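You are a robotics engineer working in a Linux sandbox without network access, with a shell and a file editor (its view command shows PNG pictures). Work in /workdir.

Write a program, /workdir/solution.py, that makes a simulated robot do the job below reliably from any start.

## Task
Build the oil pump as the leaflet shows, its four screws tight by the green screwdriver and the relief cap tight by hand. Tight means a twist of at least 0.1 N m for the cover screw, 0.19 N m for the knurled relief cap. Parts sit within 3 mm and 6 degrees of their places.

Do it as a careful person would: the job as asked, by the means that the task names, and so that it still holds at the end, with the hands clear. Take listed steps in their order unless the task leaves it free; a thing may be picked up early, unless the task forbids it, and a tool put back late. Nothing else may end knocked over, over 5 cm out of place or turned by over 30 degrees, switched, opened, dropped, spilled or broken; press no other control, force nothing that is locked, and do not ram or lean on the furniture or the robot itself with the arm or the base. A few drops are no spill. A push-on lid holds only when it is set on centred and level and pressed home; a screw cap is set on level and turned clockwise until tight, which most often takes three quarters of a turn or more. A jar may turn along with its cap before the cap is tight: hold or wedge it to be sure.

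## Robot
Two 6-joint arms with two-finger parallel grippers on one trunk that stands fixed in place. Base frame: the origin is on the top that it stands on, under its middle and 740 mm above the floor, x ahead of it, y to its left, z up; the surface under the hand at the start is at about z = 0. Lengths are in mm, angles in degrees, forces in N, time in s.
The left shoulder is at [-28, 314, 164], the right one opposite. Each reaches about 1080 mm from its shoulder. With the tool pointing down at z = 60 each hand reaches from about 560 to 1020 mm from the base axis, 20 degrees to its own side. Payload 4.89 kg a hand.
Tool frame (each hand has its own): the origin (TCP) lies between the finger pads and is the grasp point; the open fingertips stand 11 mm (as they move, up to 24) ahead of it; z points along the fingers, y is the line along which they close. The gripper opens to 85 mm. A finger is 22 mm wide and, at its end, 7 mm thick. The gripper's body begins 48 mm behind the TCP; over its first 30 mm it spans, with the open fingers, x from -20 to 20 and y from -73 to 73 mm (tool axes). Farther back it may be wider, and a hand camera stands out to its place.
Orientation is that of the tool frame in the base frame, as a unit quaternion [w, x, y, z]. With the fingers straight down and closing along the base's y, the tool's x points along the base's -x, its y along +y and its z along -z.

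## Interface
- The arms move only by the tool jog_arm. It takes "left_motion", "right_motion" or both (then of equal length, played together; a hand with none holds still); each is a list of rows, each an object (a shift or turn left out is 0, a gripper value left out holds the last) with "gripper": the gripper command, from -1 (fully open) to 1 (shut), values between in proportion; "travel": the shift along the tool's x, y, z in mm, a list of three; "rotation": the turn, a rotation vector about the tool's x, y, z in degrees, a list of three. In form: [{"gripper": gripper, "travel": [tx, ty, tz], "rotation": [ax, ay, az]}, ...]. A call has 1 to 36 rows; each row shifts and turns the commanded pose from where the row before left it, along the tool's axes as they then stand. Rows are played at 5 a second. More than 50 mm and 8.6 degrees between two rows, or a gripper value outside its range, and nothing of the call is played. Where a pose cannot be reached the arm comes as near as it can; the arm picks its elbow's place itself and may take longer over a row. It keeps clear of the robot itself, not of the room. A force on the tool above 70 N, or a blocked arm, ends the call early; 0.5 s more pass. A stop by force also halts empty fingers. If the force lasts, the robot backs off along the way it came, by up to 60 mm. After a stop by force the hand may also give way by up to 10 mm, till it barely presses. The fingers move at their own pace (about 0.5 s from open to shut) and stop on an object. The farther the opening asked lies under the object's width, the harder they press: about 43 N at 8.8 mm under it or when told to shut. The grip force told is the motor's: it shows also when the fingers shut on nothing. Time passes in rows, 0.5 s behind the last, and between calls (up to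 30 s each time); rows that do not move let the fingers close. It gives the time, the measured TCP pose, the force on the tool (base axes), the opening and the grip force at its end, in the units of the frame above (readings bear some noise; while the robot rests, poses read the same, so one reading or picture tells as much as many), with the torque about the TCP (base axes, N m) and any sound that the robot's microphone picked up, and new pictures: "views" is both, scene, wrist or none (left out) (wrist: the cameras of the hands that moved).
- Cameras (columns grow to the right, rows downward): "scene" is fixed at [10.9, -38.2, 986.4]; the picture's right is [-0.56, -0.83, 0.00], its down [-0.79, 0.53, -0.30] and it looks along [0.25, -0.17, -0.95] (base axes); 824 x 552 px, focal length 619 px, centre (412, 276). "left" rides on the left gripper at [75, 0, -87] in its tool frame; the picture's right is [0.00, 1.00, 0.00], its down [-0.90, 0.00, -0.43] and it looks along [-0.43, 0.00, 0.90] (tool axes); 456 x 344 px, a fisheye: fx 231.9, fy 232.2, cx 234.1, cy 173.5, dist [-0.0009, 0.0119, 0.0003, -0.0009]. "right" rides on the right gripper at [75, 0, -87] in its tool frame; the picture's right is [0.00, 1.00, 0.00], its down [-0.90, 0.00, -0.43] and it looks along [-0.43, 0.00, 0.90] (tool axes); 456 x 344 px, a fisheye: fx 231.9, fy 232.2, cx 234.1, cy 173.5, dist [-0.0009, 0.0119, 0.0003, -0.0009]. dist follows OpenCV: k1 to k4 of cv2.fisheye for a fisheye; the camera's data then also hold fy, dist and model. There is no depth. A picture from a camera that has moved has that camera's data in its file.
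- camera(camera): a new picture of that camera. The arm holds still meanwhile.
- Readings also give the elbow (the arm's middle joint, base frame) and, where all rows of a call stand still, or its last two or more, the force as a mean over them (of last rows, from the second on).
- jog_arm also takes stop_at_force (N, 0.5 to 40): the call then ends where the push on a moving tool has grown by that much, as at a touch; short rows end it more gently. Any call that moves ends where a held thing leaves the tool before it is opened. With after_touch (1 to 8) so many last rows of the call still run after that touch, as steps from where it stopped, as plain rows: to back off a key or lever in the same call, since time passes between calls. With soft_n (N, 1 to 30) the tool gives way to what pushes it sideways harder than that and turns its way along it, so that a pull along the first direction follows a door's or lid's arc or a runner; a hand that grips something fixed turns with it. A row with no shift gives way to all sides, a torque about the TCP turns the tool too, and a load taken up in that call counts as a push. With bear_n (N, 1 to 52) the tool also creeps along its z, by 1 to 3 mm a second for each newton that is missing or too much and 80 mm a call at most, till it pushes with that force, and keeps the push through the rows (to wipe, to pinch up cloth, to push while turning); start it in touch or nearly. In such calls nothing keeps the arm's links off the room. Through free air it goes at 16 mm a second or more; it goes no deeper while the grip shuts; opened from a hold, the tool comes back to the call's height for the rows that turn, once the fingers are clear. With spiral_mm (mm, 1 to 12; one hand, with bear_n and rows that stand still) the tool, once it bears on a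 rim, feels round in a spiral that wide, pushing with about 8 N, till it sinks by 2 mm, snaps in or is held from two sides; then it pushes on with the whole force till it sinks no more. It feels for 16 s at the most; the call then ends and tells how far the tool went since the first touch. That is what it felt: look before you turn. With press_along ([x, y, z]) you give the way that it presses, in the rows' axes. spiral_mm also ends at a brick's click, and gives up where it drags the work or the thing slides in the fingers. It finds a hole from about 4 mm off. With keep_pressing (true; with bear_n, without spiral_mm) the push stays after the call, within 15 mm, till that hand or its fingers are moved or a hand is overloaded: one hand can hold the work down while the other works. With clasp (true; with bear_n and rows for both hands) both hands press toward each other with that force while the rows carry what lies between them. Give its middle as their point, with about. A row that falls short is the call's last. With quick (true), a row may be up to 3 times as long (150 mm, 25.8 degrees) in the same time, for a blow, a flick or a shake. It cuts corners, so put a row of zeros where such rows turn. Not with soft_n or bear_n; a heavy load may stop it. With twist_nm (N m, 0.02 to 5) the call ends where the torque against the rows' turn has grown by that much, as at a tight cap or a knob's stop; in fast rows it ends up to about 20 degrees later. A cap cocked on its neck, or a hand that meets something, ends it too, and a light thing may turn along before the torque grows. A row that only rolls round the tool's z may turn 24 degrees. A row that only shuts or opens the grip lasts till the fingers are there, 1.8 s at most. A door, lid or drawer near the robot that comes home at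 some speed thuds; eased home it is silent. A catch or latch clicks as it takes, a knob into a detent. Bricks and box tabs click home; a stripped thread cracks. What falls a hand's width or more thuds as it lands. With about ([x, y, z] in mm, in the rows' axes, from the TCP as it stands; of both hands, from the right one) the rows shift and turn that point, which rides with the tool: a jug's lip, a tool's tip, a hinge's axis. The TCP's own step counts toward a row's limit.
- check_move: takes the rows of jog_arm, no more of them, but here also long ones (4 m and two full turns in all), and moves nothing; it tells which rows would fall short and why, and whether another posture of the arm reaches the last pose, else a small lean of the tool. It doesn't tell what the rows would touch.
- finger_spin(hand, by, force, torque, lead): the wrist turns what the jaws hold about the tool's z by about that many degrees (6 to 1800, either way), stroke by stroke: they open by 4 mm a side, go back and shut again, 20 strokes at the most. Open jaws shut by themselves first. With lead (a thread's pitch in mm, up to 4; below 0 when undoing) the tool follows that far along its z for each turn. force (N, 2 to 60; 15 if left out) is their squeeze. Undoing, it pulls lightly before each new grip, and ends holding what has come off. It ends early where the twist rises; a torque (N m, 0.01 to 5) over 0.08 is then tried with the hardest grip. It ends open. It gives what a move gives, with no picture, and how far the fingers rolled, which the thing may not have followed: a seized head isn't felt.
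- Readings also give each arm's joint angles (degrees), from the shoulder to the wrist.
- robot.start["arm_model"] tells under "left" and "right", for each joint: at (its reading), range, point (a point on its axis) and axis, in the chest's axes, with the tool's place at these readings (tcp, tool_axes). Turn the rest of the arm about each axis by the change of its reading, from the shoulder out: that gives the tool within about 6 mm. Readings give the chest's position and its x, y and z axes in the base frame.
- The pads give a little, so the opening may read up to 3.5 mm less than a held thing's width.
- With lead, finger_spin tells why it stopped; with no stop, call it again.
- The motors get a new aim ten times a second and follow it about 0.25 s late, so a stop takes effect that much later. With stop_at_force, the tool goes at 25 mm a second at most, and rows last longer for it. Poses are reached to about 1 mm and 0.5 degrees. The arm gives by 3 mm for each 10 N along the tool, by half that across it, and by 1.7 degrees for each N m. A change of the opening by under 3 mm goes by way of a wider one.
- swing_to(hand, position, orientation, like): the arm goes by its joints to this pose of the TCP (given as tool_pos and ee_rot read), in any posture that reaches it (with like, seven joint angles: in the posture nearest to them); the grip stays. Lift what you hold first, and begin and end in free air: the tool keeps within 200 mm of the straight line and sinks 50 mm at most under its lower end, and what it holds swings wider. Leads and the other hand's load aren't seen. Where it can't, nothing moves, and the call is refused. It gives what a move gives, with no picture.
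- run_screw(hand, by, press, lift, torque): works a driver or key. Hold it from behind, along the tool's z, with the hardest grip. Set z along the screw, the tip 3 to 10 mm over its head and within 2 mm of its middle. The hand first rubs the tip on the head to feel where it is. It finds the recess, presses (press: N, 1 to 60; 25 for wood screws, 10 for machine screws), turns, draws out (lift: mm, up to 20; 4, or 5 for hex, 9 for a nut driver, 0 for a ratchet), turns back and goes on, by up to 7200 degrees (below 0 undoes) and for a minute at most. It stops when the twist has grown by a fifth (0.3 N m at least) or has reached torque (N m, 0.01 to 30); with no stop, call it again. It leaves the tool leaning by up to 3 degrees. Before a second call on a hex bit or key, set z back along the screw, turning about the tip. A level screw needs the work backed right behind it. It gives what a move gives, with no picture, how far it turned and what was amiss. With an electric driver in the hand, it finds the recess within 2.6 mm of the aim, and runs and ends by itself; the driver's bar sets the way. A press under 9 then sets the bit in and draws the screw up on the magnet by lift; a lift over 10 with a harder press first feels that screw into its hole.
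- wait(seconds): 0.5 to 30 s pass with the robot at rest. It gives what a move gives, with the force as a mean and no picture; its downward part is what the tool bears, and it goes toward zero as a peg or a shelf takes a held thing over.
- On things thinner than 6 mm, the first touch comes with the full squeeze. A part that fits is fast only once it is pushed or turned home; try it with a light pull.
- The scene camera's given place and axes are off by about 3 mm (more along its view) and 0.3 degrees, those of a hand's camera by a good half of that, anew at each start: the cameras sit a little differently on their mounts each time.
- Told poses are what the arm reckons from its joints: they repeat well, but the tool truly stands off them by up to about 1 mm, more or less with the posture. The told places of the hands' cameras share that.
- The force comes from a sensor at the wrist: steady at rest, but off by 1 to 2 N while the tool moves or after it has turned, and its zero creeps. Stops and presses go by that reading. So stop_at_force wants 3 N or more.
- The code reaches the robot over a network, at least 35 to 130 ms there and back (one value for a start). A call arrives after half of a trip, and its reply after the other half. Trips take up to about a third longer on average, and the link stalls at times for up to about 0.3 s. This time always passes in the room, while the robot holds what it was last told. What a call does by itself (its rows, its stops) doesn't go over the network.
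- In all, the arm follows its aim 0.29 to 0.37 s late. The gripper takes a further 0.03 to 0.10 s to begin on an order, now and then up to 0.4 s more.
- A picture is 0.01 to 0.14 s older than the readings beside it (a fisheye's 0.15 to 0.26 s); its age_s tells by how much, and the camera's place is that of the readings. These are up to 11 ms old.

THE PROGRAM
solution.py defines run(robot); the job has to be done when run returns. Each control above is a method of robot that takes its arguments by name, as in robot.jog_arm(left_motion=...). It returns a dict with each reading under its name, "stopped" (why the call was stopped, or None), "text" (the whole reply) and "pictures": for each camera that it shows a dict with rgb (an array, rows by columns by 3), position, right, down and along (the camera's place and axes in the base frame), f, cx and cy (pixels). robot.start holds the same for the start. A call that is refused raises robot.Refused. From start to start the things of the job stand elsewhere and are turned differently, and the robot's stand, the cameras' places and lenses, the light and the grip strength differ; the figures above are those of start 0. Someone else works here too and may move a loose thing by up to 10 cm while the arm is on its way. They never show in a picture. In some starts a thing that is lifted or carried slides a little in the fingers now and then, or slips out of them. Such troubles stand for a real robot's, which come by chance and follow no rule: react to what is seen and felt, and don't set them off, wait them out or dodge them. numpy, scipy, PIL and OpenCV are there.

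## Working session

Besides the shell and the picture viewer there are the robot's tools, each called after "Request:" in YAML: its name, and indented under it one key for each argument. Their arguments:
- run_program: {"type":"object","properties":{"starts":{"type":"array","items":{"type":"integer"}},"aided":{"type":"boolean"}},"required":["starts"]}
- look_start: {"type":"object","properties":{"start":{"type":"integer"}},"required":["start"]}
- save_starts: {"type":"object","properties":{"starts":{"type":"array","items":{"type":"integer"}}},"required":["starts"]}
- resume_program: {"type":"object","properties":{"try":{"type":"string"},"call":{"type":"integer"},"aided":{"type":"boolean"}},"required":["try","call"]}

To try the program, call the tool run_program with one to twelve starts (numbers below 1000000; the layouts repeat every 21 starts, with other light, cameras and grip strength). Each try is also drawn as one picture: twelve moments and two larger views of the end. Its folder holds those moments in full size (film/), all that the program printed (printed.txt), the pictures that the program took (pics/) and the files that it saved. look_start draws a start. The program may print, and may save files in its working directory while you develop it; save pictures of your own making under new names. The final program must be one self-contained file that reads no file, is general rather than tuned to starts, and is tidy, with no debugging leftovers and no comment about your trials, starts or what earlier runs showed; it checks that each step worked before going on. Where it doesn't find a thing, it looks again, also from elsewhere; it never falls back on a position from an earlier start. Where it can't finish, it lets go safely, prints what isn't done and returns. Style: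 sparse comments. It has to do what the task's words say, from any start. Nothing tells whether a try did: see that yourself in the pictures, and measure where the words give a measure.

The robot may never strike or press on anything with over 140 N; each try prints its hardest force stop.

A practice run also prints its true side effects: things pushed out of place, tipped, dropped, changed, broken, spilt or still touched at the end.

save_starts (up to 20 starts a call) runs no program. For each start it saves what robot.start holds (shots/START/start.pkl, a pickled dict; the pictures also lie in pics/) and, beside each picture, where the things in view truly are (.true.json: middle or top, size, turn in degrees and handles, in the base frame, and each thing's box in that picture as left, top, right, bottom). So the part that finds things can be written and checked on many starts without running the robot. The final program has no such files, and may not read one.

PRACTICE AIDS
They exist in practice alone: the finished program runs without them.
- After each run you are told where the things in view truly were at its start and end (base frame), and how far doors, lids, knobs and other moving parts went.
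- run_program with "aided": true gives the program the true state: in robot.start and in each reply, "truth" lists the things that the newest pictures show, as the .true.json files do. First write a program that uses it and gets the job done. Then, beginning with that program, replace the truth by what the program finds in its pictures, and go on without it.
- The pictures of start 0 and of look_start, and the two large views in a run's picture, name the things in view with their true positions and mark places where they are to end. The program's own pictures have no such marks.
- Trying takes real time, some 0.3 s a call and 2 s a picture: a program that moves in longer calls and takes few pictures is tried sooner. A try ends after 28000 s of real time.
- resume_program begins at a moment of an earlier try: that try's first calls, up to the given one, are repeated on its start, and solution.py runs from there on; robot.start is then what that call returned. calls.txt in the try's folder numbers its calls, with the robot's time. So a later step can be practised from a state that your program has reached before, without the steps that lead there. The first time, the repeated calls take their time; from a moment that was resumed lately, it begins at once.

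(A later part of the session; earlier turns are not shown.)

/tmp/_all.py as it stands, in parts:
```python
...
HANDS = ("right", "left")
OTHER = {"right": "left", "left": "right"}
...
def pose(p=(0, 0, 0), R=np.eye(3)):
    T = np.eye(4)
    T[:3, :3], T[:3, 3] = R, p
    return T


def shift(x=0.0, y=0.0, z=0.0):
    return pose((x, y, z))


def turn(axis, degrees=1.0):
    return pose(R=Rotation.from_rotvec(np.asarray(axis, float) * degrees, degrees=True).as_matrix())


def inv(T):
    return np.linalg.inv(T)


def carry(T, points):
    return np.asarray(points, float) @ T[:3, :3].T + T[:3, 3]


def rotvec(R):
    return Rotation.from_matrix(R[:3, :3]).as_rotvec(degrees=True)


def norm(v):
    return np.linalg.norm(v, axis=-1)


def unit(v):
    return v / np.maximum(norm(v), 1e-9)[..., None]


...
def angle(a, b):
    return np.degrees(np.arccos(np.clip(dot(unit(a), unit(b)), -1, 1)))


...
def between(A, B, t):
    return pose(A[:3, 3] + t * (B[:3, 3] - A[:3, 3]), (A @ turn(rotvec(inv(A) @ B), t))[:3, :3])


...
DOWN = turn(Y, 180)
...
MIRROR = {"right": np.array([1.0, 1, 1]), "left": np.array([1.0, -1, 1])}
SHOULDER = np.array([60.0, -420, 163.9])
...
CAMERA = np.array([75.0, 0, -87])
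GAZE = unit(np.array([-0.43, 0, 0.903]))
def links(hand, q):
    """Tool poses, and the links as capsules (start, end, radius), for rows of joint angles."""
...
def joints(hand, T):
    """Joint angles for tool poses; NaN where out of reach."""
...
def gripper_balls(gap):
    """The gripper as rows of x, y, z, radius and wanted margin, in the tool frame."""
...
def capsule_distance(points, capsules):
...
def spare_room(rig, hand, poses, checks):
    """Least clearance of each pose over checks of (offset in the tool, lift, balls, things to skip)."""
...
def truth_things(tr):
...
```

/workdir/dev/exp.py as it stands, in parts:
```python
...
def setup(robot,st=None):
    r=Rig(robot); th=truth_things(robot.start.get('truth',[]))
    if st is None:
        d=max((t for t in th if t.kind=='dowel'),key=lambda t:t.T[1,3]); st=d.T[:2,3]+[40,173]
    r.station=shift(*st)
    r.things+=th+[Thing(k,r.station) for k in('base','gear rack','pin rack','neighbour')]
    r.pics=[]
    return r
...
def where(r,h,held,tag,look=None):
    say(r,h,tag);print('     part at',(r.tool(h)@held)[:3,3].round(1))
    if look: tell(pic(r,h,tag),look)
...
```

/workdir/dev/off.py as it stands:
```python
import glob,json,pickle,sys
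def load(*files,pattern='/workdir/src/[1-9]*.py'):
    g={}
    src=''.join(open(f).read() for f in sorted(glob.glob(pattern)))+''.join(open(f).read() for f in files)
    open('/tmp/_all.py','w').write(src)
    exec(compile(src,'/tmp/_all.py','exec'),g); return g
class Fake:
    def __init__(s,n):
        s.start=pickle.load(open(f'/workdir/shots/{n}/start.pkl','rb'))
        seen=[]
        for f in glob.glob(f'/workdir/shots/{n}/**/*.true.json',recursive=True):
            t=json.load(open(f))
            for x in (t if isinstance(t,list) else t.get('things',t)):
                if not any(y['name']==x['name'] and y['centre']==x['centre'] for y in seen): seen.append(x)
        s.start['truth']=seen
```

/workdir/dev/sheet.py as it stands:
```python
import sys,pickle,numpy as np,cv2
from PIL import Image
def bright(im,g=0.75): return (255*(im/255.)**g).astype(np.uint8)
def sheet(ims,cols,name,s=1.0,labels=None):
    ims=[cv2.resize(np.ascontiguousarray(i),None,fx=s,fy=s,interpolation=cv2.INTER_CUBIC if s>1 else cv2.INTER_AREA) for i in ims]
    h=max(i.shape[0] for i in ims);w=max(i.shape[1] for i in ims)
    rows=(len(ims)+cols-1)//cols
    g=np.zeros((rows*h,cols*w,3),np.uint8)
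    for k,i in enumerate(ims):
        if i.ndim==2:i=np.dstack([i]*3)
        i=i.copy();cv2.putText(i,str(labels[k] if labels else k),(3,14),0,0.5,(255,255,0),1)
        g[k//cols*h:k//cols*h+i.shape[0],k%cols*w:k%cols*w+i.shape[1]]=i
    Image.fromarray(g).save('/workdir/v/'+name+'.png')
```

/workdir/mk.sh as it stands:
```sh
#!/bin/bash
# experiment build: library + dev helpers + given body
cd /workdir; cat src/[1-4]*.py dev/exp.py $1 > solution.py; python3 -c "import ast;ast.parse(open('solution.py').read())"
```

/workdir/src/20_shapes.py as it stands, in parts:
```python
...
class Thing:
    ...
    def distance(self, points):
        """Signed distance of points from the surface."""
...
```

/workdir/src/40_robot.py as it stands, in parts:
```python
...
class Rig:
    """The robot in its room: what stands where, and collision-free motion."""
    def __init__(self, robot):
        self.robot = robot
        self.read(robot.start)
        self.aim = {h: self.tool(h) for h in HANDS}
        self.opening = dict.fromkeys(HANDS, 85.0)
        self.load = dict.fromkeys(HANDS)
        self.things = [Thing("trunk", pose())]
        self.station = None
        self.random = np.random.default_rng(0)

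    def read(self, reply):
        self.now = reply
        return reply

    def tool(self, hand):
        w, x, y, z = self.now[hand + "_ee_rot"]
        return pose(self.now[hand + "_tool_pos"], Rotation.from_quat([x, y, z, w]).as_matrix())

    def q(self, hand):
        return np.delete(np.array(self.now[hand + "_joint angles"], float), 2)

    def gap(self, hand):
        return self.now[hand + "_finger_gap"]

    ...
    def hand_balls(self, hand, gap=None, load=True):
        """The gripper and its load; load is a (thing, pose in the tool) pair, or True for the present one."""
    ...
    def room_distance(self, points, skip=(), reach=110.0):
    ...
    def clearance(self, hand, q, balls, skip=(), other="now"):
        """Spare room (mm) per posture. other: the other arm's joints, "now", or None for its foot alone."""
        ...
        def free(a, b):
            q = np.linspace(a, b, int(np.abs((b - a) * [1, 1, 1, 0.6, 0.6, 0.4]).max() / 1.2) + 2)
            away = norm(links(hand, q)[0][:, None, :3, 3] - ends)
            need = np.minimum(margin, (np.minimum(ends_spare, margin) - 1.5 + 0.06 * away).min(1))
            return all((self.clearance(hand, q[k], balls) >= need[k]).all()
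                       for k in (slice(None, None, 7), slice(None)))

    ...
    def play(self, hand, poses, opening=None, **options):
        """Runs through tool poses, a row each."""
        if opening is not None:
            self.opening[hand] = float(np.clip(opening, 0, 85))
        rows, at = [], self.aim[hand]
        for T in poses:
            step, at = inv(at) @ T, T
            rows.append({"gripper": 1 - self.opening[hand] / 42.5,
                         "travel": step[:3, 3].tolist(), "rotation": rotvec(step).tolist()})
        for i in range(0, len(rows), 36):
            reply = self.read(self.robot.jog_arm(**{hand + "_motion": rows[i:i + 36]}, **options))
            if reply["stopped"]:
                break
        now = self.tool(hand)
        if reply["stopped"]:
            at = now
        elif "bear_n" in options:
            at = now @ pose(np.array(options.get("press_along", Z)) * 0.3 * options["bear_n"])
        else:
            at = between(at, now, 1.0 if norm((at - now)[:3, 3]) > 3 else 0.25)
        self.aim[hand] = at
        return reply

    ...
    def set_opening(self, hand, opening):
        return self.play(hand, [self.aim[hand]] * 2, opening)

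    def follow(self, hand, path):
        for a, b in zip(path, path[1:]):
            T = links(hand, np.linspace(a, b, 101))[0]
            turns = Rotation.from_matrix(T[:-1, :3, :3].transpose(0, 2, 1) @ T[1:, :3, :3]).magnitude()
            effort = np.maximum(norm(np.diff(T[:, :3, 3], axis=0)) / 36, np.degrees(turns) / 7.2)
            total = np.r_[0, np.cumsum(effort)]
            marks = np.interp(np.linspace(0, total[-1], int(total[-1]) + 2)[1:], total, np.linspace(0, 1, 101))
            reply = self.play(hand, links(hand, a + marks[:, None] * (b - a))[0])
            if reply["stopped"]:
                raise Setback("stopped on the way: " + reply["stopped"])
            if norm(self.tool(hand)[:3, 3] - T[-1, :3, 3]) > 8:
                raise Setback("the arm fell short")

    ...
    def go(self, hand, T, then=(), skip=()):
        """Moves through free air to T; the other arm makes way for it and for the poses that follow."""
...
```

View /workdir/v/a.png

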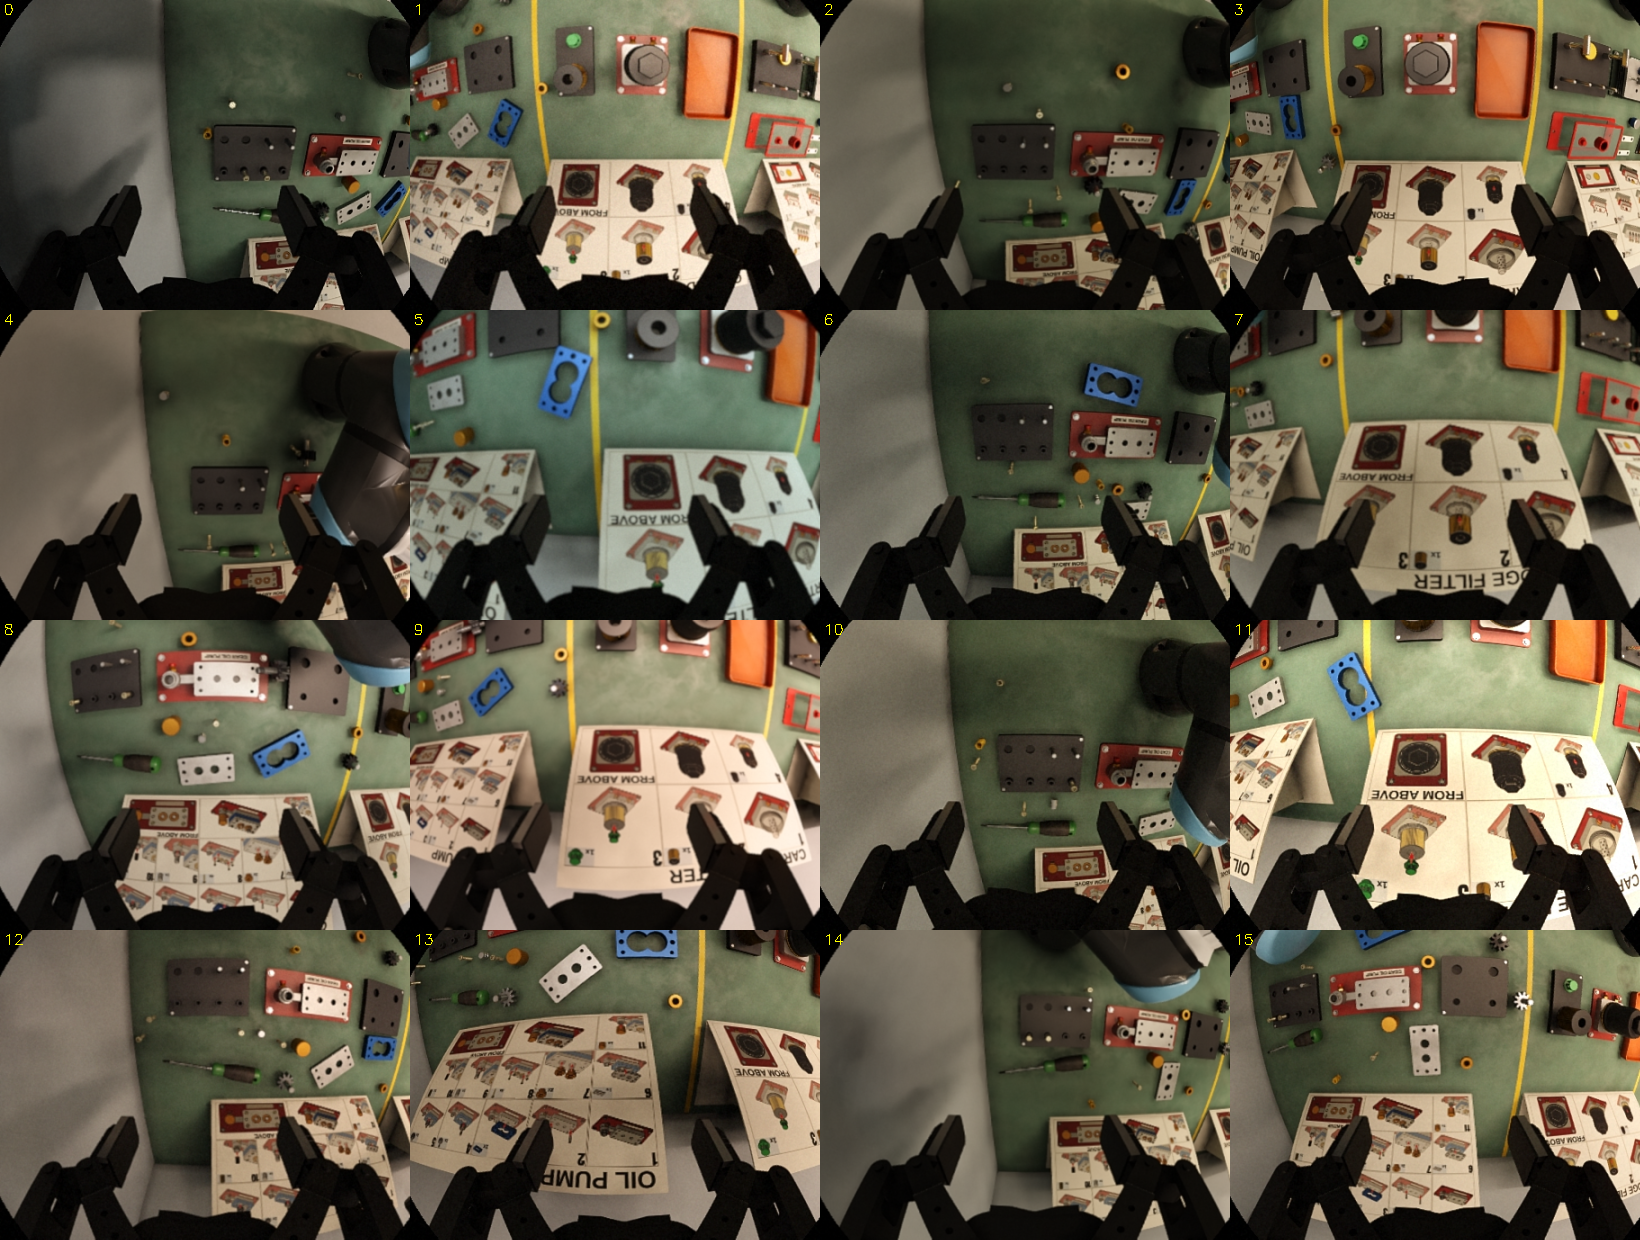

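```bash
cd /workdir && cat > src/50_view.py <<'E'


# ---------------------------------------------------------------- pictures

class View:
    """A picture with its camera's pose, and which of its pixels the robot leaves free."""

    def __init__(self, rig, picture, hand=None):
        self.hand = hand
        self.told = pose(picture["position"], np.column_stack([picture[k] for k in ("right", "down", "along")]))
        self.T = self.told @ rig.mount.get(hand, pose())
        self.focal = np.array([picture["f"], picture.get("fy", picture["f"])])
        self.centre = np.array([picture["cx"], picture["cy"]])
        self.dist = picture.get("dist")
        self.colour = np.log(cv2.GaussianBlur(picture["rgb"].astype(np.float32), (0, 0), 0.6) + 6)
        self.shape = self.colour.shape[:2]
        self.free = norm(self.pixels() - self.centre) < (1.02 * self.focal[0] if hand else 1e3)
        for side in HANDS:
            T, capsules = links(side, rig.q(side))
            balls = gripper_balls(rig.gap(side))
            if side == hand:
                balls = balls[balls[:, 2] > -90]
            arm = [[*p, r, 0] for a, b, r in capsules for p in np.linspace(a[0], b[0], int(norm(b - a)[0] / 25) + 2)]
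            balls[:, :3] = carry(T[0], balls[:, :3])
            self.free &= ~self.cover_balls(np.vstack([balls, arm]), 3.0)

    @property
    def eye(self):
        return self.T[:3, 3]

    def pixels(self):
        return np.moveaxis(np.indices(self.shape, np.float32)[::-1], 0, -1)

    def project(self, points, T=None):
        T = self.T if T is None else T
        p = (points - T[:3, 3]) @ T[:3, :3]
        r = np.hypot(p[..., 0], p[..., 1]) + 1e-9
        off_axis = np.minimum(np.arctan2(r, p[..., 2]), 1.5)
        if self.dist is None:
            spread = np.tan(off_axis)
        else:
            spread = off_axis * np.polyval([*self.dist[::-1], 1], off_axis ** 2)
        return self.centre + self.focal * p[..., :2] * (spread / r)[..., None]

    def sample(self, image, uv):
        flat = np.asarray(uv, np.float32).reshape(-1, 2)
        rows = np.resize(flat, (len(flat) // 1024 + 1, 1024, 2))
        values = cv2.remap(image, rows, None, cv2.INTER_LINEAR)
        return values.reshape(-1, *image.shape[2:])[:len(flat)].reshape(*uv.shape[:-1], *image.shape[2:])

    def cover_balls(self, balls, margin):
        mask = np.zeros(self.shape, np.uint8)
        to, radius = balls[:, :3] - self.eye, balls[:, 3] + margin
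        keep = (norm(to) > radius) & (angle(to, self.T[:3, 2]) < 100)
        to, half = unit(to[keep]), np.arcsin(radius[keep] / norm(to[keep]))[:, None, None]
        u = unit(np.cross(to, self.T[:3, 0] + 0.3 * self.T[:3, 1]))
        a = np.linspace(0, 2 * np.pi, 16, endpoint=False)[:, None]
        cone = np.cos(half) * to[:, None] + np.sin(half) * (np.cos(a) * u[:, None] + np.sin(a) * np.cross(to, u)[:, None])
        for outline in self.project(self.eye + cone):
            cv2.fillPoly(mask, [np.round(outline).astype(np.int32)], 1)
        return mask > 0


def lattice(low, high, step, z=0.0):
    x, y = (np.arange(a, b, step, dtype=float) for a, b in zip(low, high))
    return np.stack(np.broadcast_arrays(x[:, None], y, float(z)), -1)


def tints(colour):
    """Brightness, red against green, and green against blue, of log colours."""
    return colour @ np.array([[0.3, 1, 0], [0.5, -1, 1], [0.2, 0, -1]], np.float32)


def guess_station(views):
    """Where the red plate and the two racks stand on the green mat, and how plainly."""
    floor, stencil = lattice((0, -1100), (700, 600), 4, 10), lattice((-120, -340), (120.1, 280), 4, 3)
    plate, rack, rack2 = (Thing(k, pose()).distance(stencil) for k in ("base", "gear rack", "pin rack"))
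    fixed = np.minimum(plate, np.minimum(rack, rack2))
    ring = (plate < 0) & (Thing("base", pose()).distance(stencil + 15 * Z) > 4)
    band = (fixed > 4) & (fixed < 35)
    score = 0
    for view in views:
        tint = tints(view.colour)
        green = (tint[..., 2] * 0.3 - tint[..., 1])[view.free & (tint[..., 0] > 3)]
        mat = np.median(tint[view.free & (tint[..., 0] > 3)][green > np.percentile(green, 85)], 0)
        tint = tint - mat
        is_mat = (tint[..., 1] < 0.11) & (np.abs(tint[..., 2]) < 0.2)
        is_red = (tint[..., 1] > 0.55) & (tint[..., 2] < 0.25)
        uv = view.project(floor)
        for mask, weights in ((2 * is_mat - 1, band - 1.0 * (fixed < 0)), (is_red, 5.0 * ring - 2 * band)):
            seen = view.sample((mask * view.free).astype(np.float32), uv)
            score = score + cv2.matchTemplate(seen, weights.astype(np.float32), cv2.TM_CCORR)
    i, j = np.unravel_index(score.argmax(), score.shape)
    rival = np.where(norm(np.moveaxis(np.indices(score.shape), 0, -1) - [i, j]) > 15, score, 0).max()
    return shift(*(floor[i, j] - stencil[0, 0])[:2]), score[i, j] - rival
E
python3 - <<'E'
s=open('src/40_robot.py').read()
s=s.replace("        self.station = None\n","        self.station = None\n        self.mount = {h: pose() for h in HANDS}\n")
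open('src/40_robot.py','w').write(s)
E
cat > /tmp/t.py <<'E'
import sys;sys.path.insert(0,'/workdir/dev')
from off import *
from sheet import *
globals().update(load('/workdir/dev/exp.py'))
ims=[]
for n in range(20):
    f=Fake(n);r=setup(f);t=time.time()
    V=[View(r,f.start['pictures'][k],k if k!='scene' else None) for k in('right','left','scene')]
    res=[guess_station(v) for v in (V,V[:2],V[:1],V[2:])]
    print(n,r.station[:2,3],[((S[:2,3]-r.station[:2,3]).round().tolist(),int(m)) for S,m in res],round(time.time()-t,1))
    if n in(0,12,6,18):
        for v,k in zip(V,('right','left','scene')):
            im=bright(f.start['pictures'][k]['rgb']);im[~v.free,2]=160;ims.append(cv2.resize(im,(456,344)))
sheet(ims,3,'a')
E
python3 /tmp/t.py
```

```text
0 [ 300. -187.] [([0.0, 3.0], 9062), ([0.0, -1.0], 5466), ([0.0, -1.0], 2909), ([0.0, 7.0], 3275)] 0.3
1 [ 300. -187.] [([0.0, 3.0], 6780), ([0.0, -1.0], 2729), ([0.0, -1.0], 3269), ([0.0, 3.0], 3062)] 0.3
2 [ 300. -487.] [([0.0, -5.0], 4388), ([0.0, -1.0], 3671), ([-4.0, -5.0], 3045), ([-4.0, -5.0], 620)] 0.3
3 [ 300. -187.] [([0.0, -1.0], 8967), ([0.0, -1.0], 5314), ([0.0, -1.0], 3285), ([4.0, -5.0], 3401)] 0.2
4 [ 300. -487.] [([0.0, 3.0], 4552), ([0.0, 3.0], 3756), ([0.0, 3.0], 3631), ([0.0, 3.0], 731)] 0.4
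5 [ 300. -487.] [([0.0, -5.0], 5151), ([0.0, -5.0], 4289), ([-4.0, -9.0], 2991), ([0.0, -1.0], 741)] 0.3
6 [ 300. -187.] [([0.0, -1.0], 9510), ([0.0, -1.0], 6658), ([0.0, -1.0], 3245), ([4.0, -5.0], 3071)] 0.4
7 [ 300. -187.] [([0.0, 3.0], 8839), ([0.0, -1.0], 5193), ([0.0, -1.0], 3156), ([0.0, 7.0], 3646)] 0.3
8 [ 300. -587.] [([-4.0, 3.0], 4353), ([-4.0, 3.0], 3659), ([-4.0, -1.0], 3311), ([-12.0, 7.0], 352)] 0.2
9 [ 300. -187.] [([0.0, -1.0], 10071), ([-4.0, -1.0], 7087), ([-4.0, -5.0], 3288), ([0.0, -5.0], 3289)] 0.2
10 [ 300. -187.] [([0.0, -1.0], 8633), ([0.0, -1.0], 4904), ([0.0, -5.0], 3426), ([4.0, 3.0], 3531)] 0.2
11 [ 300. -187.] [([0.0, -1.0], 9425), ([0.0, -5.0], 6455), ([0.0, -5.0], 3168), ([8.0, -1.0], 3146)] 0.2
12 [ 300. -387.] [([0.0, 3.0], 2938), ([0.0, -1.0], 1695), ([-8.0, -5.0], 1118), ([0.0, 7.0], 389)] 0.2
13 [ 300. -187.] [([0.0, -1.0], 7305), ([0.0, -5.0], 3206), ([-4.0, -5.0], 2943), ([4.0, -1.0], 3482)] 0.2
14 [ 250. -587.] [([-2.0, -1.0], 5419), ([-2.0, -1.0], 3686), ([-2.0, -1.0], 3728), ([-6.0, -1.0], 1528)] 0.2
15 [ 300. -187.] [([0.0, -1.0], 7231), ([4.0, -1.0], 3219), ([0.0, -5.0], 3121), ([0.0, 3.0], 3809)] 0.2
16 [ 250. -487.] [([2.0, -1.0], 5684), ([-2.0, -1.0], 3415), ([-2.0, -1.0], 3419), ([2.0, 3.0], 2427)] 0.2
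17 [ 300. -487.] [([0.0, -5.0], 3360), ([0.0, -5.0], 2866), ([0.0, -5.0], 2727), ([-4.0, -9.0], 313)] 0.2
18 [ 250. -437.] [([-6.0, -3.0], 3760), ([-6.0, -7.0], 2552), ([-6.0, -7.0], 2345), ([-10.0, 5.0], 574)] 0.2
19 [ 300. -187.] [([0.0, 3.0], 6969), ([0.0, -1.0], 2412), ([-4.0, -1.0], 3047), ([4.0, 3.0], 3771)] 0.2
```

View /workdir/v/a.png

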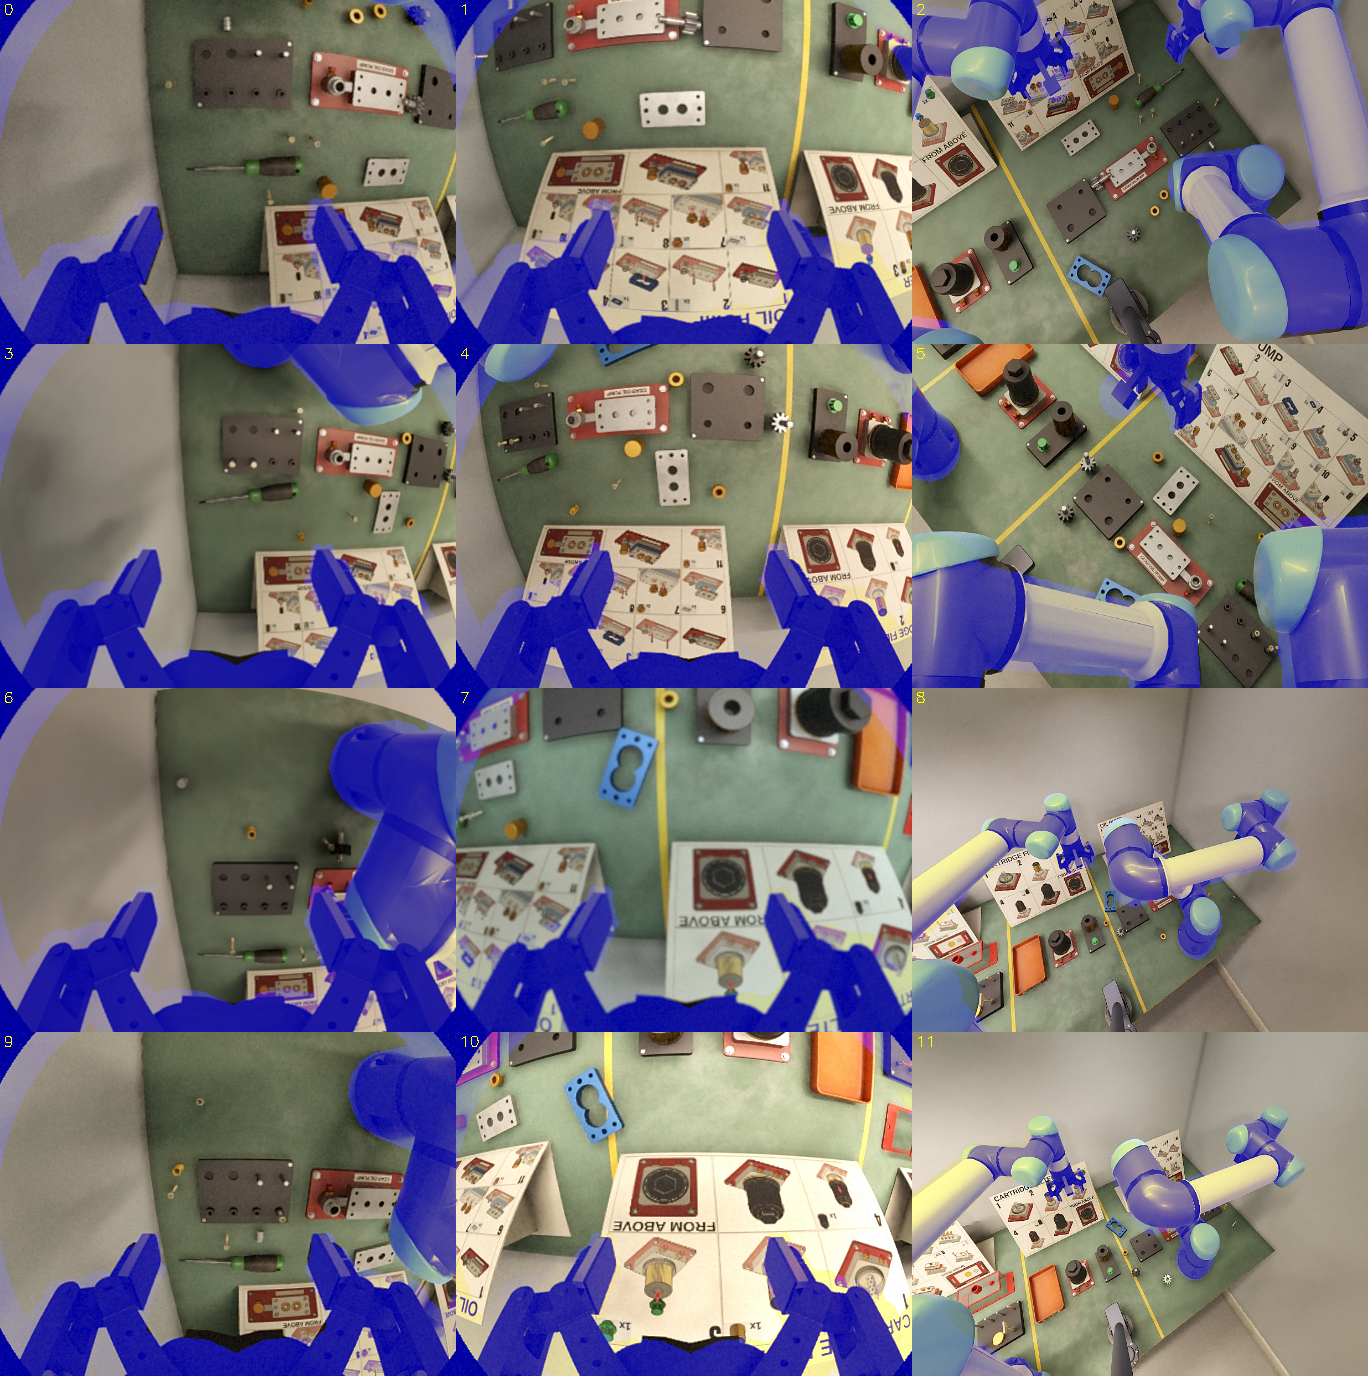

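```bash
cd /workdir && cat > src/55_look.py <<'E'


# ---------------------------------------------------------------- looking

SIGHT = carry(turn(Y, 7), GAZE)
LOOK_TURNS = np.array([turn(Z, yaw) @ DOWN @ turn(Y, pitch) @ turn(X, lean) for yaw in range(0, 360, 30)
                       for pitch, lean in ((0, 0), (-15, 0), (15, 0), (-30, 0), (0, -25), (0, 25), (15, -40), (15, 40))])


def snap(rig, hand):
    rig.read(rig.robot.wait(seconds=0.5))
    return View(rig, rig.robot.camera(camera=hand)["pictures"][hand], hand)


def sees(view, point, reach):
    around = view.project(point + 14 * np.vstack([np.eye(3), -np.eye(3)]))
    to = view.eye - point
    return norm(to) < reach and angle(to, Z) < 52 and view.sample(view.free.astype(np.float32), around).min() > 0.9


def novelty(directions, known):
    """By how many degrees each direction differs from the nearest known one."""
    return angle(directions[:, None], np.array([-Z, *known])).min(1)


def look(rig, point, distance, known=(), hands=HANDS):
    """A picture of point from a side that is not yet known, or None."""
    tools = LOOK_TURNS.copy()
    backs = -tools[:, :3, :3] @ SIGHT
    tools[:, :3, 3] = point + distance * backs - tools[:, :3, :3] @ CAMERA
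    sight = point + np.linspace(0.2, 0.85, 9)[:, None] * distance * backs[:, None]
    fresh = novelty(backs, known)
    usable = (fresh > 17) & (rig.room_distance(sight).min(1) > 8) & (tools[:, 2, 3] > rig.ceiling)
    options = []
    for rank, hand in enumerate(hands):
        q = joints(hand, tools)
        good = usable & (spare_room(rig, hand, tools, [(0, 0, rig.hand_balls(hand), ())]) > 8)
        for i in np.flatnonzero(good):
            capsules = links(hand, q[i])[1] + links(OTHER[hand], rig.q(OTHER[hand]))[1][:2]
            if capsule_distance(sight[i][None], capsules).min() > 15:
                travel = norm((q[i] - rig.q(hand)) * [1, 1, 1, 0.5, 0.5, 0.3])
                slant = abs(angle(backs[i], Z) - 28)
                options.append((min(fresh[i], 45) - 0.08 * travel - 0.6 * slant - 22 * rank, hand, tools[i]))
    for _, hand, T in sorted(options, key=lambda option: -option[0])[:3]:
        try:
            if rig.load[hand] is None and rig.opening[hand] < 85:
                rig.go(hand, T)
                if rig.clearance(hand, rig.q(hand), gripper_balls(85))[0] > 5:
                    rig.set_opening(hand, 85)
            else:
                rig.go(hand, T)
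            return snap(rig, hand)
        except Setback:
            continue
    return None


def look_round(rig, point, distance, count, views=(), hands=HANDS):
    """Adds to views until count of them show point from different sides."""
    views, known = list(views), []
    for view in views:
        if sees(view, point, 1.45 * distance) and novelty((view.eye - point)[None], known)[0] > 22:
            known.append(view.eye - point)
    while len(known) < count:
        view = look(rig, point, distance, known, hands) or look(rig, point, 1.35 * distance, known, hands)
        if view is None:
            break
        views.append(view)
        known.append(view.eye - point)
    return views


def survey_views(rig):
    views = []
    for i, y in enumerate(np.linspace(-345, 290, 7)):
        for x in np.linspace(-190, 190, 4)[::1 - i % 2 * 2]:
            point = carry(rig.station, [x, y, 20])
            if min(norm((point - SHOULDER * m)[:2]) for m in MIRROR.values()) > 95 and norm(point[:2]) > 75:
                views = look_round(rig, point, 240, 4, views)
    return views
E
python3 - <<'E'
s=open('src/40_robot.py').read()
s=s.replace("        self.station = None\n","        self.station = None\n        self.ceiling = 125.0\n")
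open('src/40_robot.py','w').write(s)
s=open('mk.sh').read().replace('src/[1-4]*.py','src/[1-7]*.py');open('mk.sh','w').write(s)
E
cat > exps/collect.py <<'E'
def run(robot):
    r=Rig(robot); log=[]
    t0=time.time()
    V=[View(r,robot.start['pictures'][k],k if k!='scene' else None) for k in('right','left','scene')]
    r.station,m=guess_station(V); print(r.station[:2,3],m)
    r.things+=[Thing(k,r.station) for k in('base','gear rack','pin rack','neighbour')]
    tag=['']
    def snap_(rig,hand):
        rig.read(robot.wait(seconds=0.5)); o=robot.camera(camera=hand); p=o['pictures'][hand]
        log.append(dict(pic=p,hand=hand,now={k:v for k,v in rig.now.items() if k not in('pictures','truth')},truth=o['truth'],tag=tag[0]))
        return View(rig,p,hand)
    globals()['snap']=snap_; run.__globals__['snap']=snap_
    try:
        for h in HANDS:
            tag[0]='base '+h; look_round(r,carry(r.station,[0,0,28]),200,4,hands=[h])
        print('base',len(log),time.time()-t0,r.now['time'])
        tag[0]='survey'; survey_views(r); print('survey',len(log),time.time()-t0,r.now['time'])
        seen={}
        for l in log:
            for t in l['truth']:
                for k in [k for k in seen if k[0]==t['name'] and (norm(np.array(k[1])-t['centre'])<6 or t['name'] not in('dowel pin','cover screw','bronze bush'))]: del seen[k]
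                seen[t['name'],tuple(t['centre'])]=t
        th=truth_things(seen.values()); r.things+=th; r.ceiling=0
        for i,t in enumerate(sorted(th,key=lambda t:t.T[1,3])):
            tag[0]='near %d %s'%(i,t.kind); look_round(r,t.middle,165,2)
        print('near',len(log),time.time()-t0,r.now['time'])
    finally:
        pickle.dump(dict(log=log,station=r.station),open('data.pkl','wb'))
E
./mk.sh exps/collect.py
```

```text
(no output)
```

Request:
run_program:
  starts: [0,12]
  aided: true

```text
start 0: the program crashed; ended at 173 s after 80 calls; force stops 0; side effects: none; picture: runs/020_start0/film.png
truly, at the start (base frame, mm): dowel pin middle [260.0, -360.0, 25.0], turned -90.0 degrees; dowel pin middle [260.0, -398.0, 25.0], turned -90.0 degrees; gear housing middle [129.0, 46.0, 9.0], turned 29.0 degrees; long-shafted drive gear middle [312.0, -109.0, 25.0], turned -15.0 degrees; black idler gear middle [145.0, -109.0, 26.0], turned -109.0 degrees; pump cover middle [456.0, -123.0, 6.0], turned 92.0 degrees; bronze bush middle [179.0, -239.0, 10.0], turned -152.0 degrees; bronze bush middle [159.0, -193.0, 10.0], turned -88.0 degrees; relief piston middle [213.0, -443.0, 7.0], turned 92.0 degrees; relief spring middle [169.0, -321.0, 13.0], turned -52.0 degrees; cover screw middle [394.0, -302.0, 20.0], turned -45.0 degrees; cover screw middle [388.0, -344.0, 20.0], turned 72.0 degrees; cover screw middle [500.0, -369.0, 20.0], turned 130.0 degrees; cover screw middle [303.0, -527.0, 20.0], turned 136.0 degrees; knurled relief cap middle [482.0, -263.0, 19.0], turned -134.0 degrees; oil pump leaflet middle [624.0, -162.0, 133.0], turned -89.0 degrees
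truly, at the end (base frame, mm): dowel pin middle [260.0, -360.0, 25.0], turned -90.0 degrees; dowel pin middle [260.0, -398.0, 25.0], turned -90.0 degrees; gear housing middle [129.0, 46.0, 9.0], turned 29.0 degrees; long-shafted drive gear middle [312.0, -109.0, 25.0], turned -15.0 degrees; black idler gear middle [145.0, -109.0, 26.0], turned -109.0 degrees; pump cover middle [456.0, -123.0, 6.0], turned 92.0 degrees; bronze bush middle [179.0, -239.0, 10.0], turned -152.0 degrees; bronze bush middle [159.0, -193.0, 10.0], turned -88.0 degrees; relief piston middle [213.0, -443.0, 7.0], turned 92.0 degrees; relief spring middle [169.0, -321.0, 13.0], turned -52.0 degrees; cover screw middle [394.0, -302.0, 20.0], turned -45.0 degrees; cover screw middle [388.0, -344.0, 20.0], turned 72.0 degrees; cover screw middle [500.0, -369.0, 20.0], turned 130.0 degrees; cover screw middle [303.0, -527.0, 20.0], turned 136.0 degrees; knurled relief cap middle [482.0, -263.0, 19.0], turned -134.0 degrees; green cross screwdriver middle [447.0, -415.0, 15.0], turned -86.0 degrees
[ 300. -184.] 9062.83
base 8 57.246095418930054 55.5
Traceback (most recent call last):
  File "solution.py", line 806, in run
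    tag[0]='survey'; survey_views(r); print('survey',len(log),time.time()-t0,r.now['time'])
                     ~~~~~~~~~~~~^^^
  File "solution.py", line 712, in survey_views
    views = look_round(rig, point, 240, 4, views)
  File "solution.py", line 698, in look_round
    view = look(rig, point, distance, known, hands) or look(rig, point, 1.35 * distance, known, hands)
           ~~~~^^^^^^^^^^^^^^^^^^^^^^^^^^^^^^^^^^^^
  File "solution.py", line 684, in look
    rig.go(hand, T)
    ~~~~~~^^^^^^^^^
  File "solution.py", line 492, in go
    return self.follow(hand, path)
           ~~~~~~~~~~~^^^^^^^^^^^^
  File "solution.py", line 459, in follow
    reply = self.play(hand, links(hand, a + marks[:, None] * (b - a))[0])
  File "solution.py", line 431, in play
    reply = self.read(self.robot.jog_arm(**{hand + "_motion": rows[i:i + 36]}, **options))
                      ~~~~~~~~~~~~~~~~~~^^^^^^^^^^^^^^^^^^^^^^^^^^^^^^^^^^^^^^^^^^^^^^^^^
Refused: row 1 steps farther than a row can; nothing moved

start 12: the program ran to its end; ended at 424 s after 261 calls; force stops 0; side effects: none; picture: runs/020_start12/film.png
truly, at the start (base frame, mm): dowel pin middle [260.0, -560.0, 25.0], turned -90.0 degrees; dowel pin middle [260.0, -598.0, 25.0], turned -90.0 degrees; gear housing middle [410.0, -135.0, 9.0], turned 157.0 degrees; long-shafted drive gear middle [239.0, -118.0, 34.0], turned 131.0 degrees; black idler gear middle [199.0, -474.0, 17.0], turned -76.0 degrees; pump cover middle [395.0, -403.0, 6.0], turned -90.0 degrees; bronze bush middle [313.0, -73.0, 10.0], turned 61.0 degrees; bronze bush middle [127.0, -288.0, 10.0], turned 150.0 degrees; relief piston middle [99.0, -733.0, 11.0], turned -99.0 degrees; relief spring middle [178.0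, -628.0, 13.0], turned 45.0 degrees; cover screw middle [192.0, -501.0, 20.0], turned -120.0 degrees; cover screw middle [450.0, -469.0, 20.0], turned -155.0 degrees; cover screw middle [452.0, -503.0, 20.0], turned 34.0 degrees; cover screw middle [418.0, -659.0, 20.0], turned -19.0 degrees; knurled relief cap middle [488.0, -358.0, 19.0], turned -122.0 degrees; new filter element middle [337.0, 3.0, 47.0], turned -90.0 degrees
truly, at the end (base frame, mm): dowel pin middle [260.0, -560.0, 25.0], turned -90.0 degrees; dowel pin middle [260.0, -598.0, 25.0], turned -90.0 degrees; gear housing middle [410.0, -135.0, 9.0], turned 157.0 degrees; long-shafted drive gear middle [239.0, -118.0, 34.0], turned 131.0 degrees; black idler gear middle [199.0, -474.0, 17.0], turned -76.0 degrees; pump cover middle [395.0, -403.0, 6.0], turned -90.0 degrees; bronze bush middle [313.0, -73.0, 10.0], turned 61.0 degrees; bronze bush middle [127.0, -288.0, 10.0], turned 150.0 degrees; relief piston middle [99.0, -733.0, 11.0], turned -99.0 degrees; relief spring middle [178.0, -628.0, 13.0], turned 45.0 degrees; cover screw middle [192.0, -501.0, 20.0], turned -120.0 degrees; cover screw middle [450.0, -469.0, 20.0], turned -155.0 degrees; cover screw middle [452.0, -503.0, 20.0], turned 34.0 degrees; cover screw middle [418.0, -659.0, 20.0], turned -19.0 degrees; knurled relief cap middle [488.0, -358.0, 19.0], turned -122.0 degrees; new filter element middle [337.0, 3.0, 47.0], turned -90.0 degrees
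[ 300. -384.] 2938.3948
base 8 60.74651575088501 54.9
survey 46 259.553662776947 246.6
near 78 451.97699666023254 424.4
```

```bash
cd /workdir; tail -5 runs/02[01]*/printed.txt | cut -c1-200; du -sh runs/020*; df -h /workdir | tail -1
```

```text
23M	runs/020_start0
55M	runs/020_start12
/dev/vda        252G  1.8G   80G   3% /tail: option used in invalid context -- 5
```

```bash
cd /workdir && python3 - <<'E'
s=open('src/40_robot.py').read()
s=s.replace('''        for T in poses:
            step, at = inv(at) @ T, T
            rows.append({"gripper": 1 - self.opening[hand] / 42.5,
                         "travel": step[:3, 3].tolist(), "rotation": rotvec(step).tolist()})
''','''        for T in poses:
            start, whole = at, inv(at) @ T
            n = int(max(norm(whole[:3, 3]) / 48, norm(rotvec(whole)) / 8.3)) + 1
            for to in (between(start, T, (i + 1) / n) for i in range(n)):
                step, at = inv(at) @ to, to
                rows.append({"gripper": 1 - self.opening[hand] / 42.5,
                             "travel": step[:3, 3].tolist(), "rotation": rotvec(step).tolist()})
''')
s=s.replace('''            if norm(self.tool(hand)[:3, 3] - T[-1, :3, 3]) > 8:
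''','''            miss = inv(self.tool(hand)) @ T[-1]
            if norm(miss[:3, 3]) > 8 or norm(rotvec(miss)) > 4:
''')
s=s.replace('''            at = between(at, now, 1.0 if norm((at - now)[:3, 3]) > 3 else 0.25)''','''            miss = inv(at) @ now
            at = between(at, now, 1.0 if norm(miss[:3, 3]) > 3 or norm(rotvec(miss)) > 2 else 0.25)''')
open('src/40_robot.py','w').write(s)
s=open('src/55_look.py').read()
s=s.replace("look_round(rig, point, 240, 4, views)","look_round(rig, point, 255, 3, views)")
open('src/55_look.py','w').write(s)
s=open('dev/exp.py').read()
s+='''
_follow=Rig.follow
def _f(self,h,path):
    try: _follow(self,h,path)
    except Setback as e:
        print('FOLLOW',h,e,self.now['time'],[l for l in self.now['text'].split('\\n') if 'row' in l],self.q(h),np.round(path[-1]),self.q(OTHER[h]));raise
Rig.follow=_f
'''
open('dev/exp.py','w').write(s)
E
./mk.sh exps/collect.py
```

```text
(no output)
```

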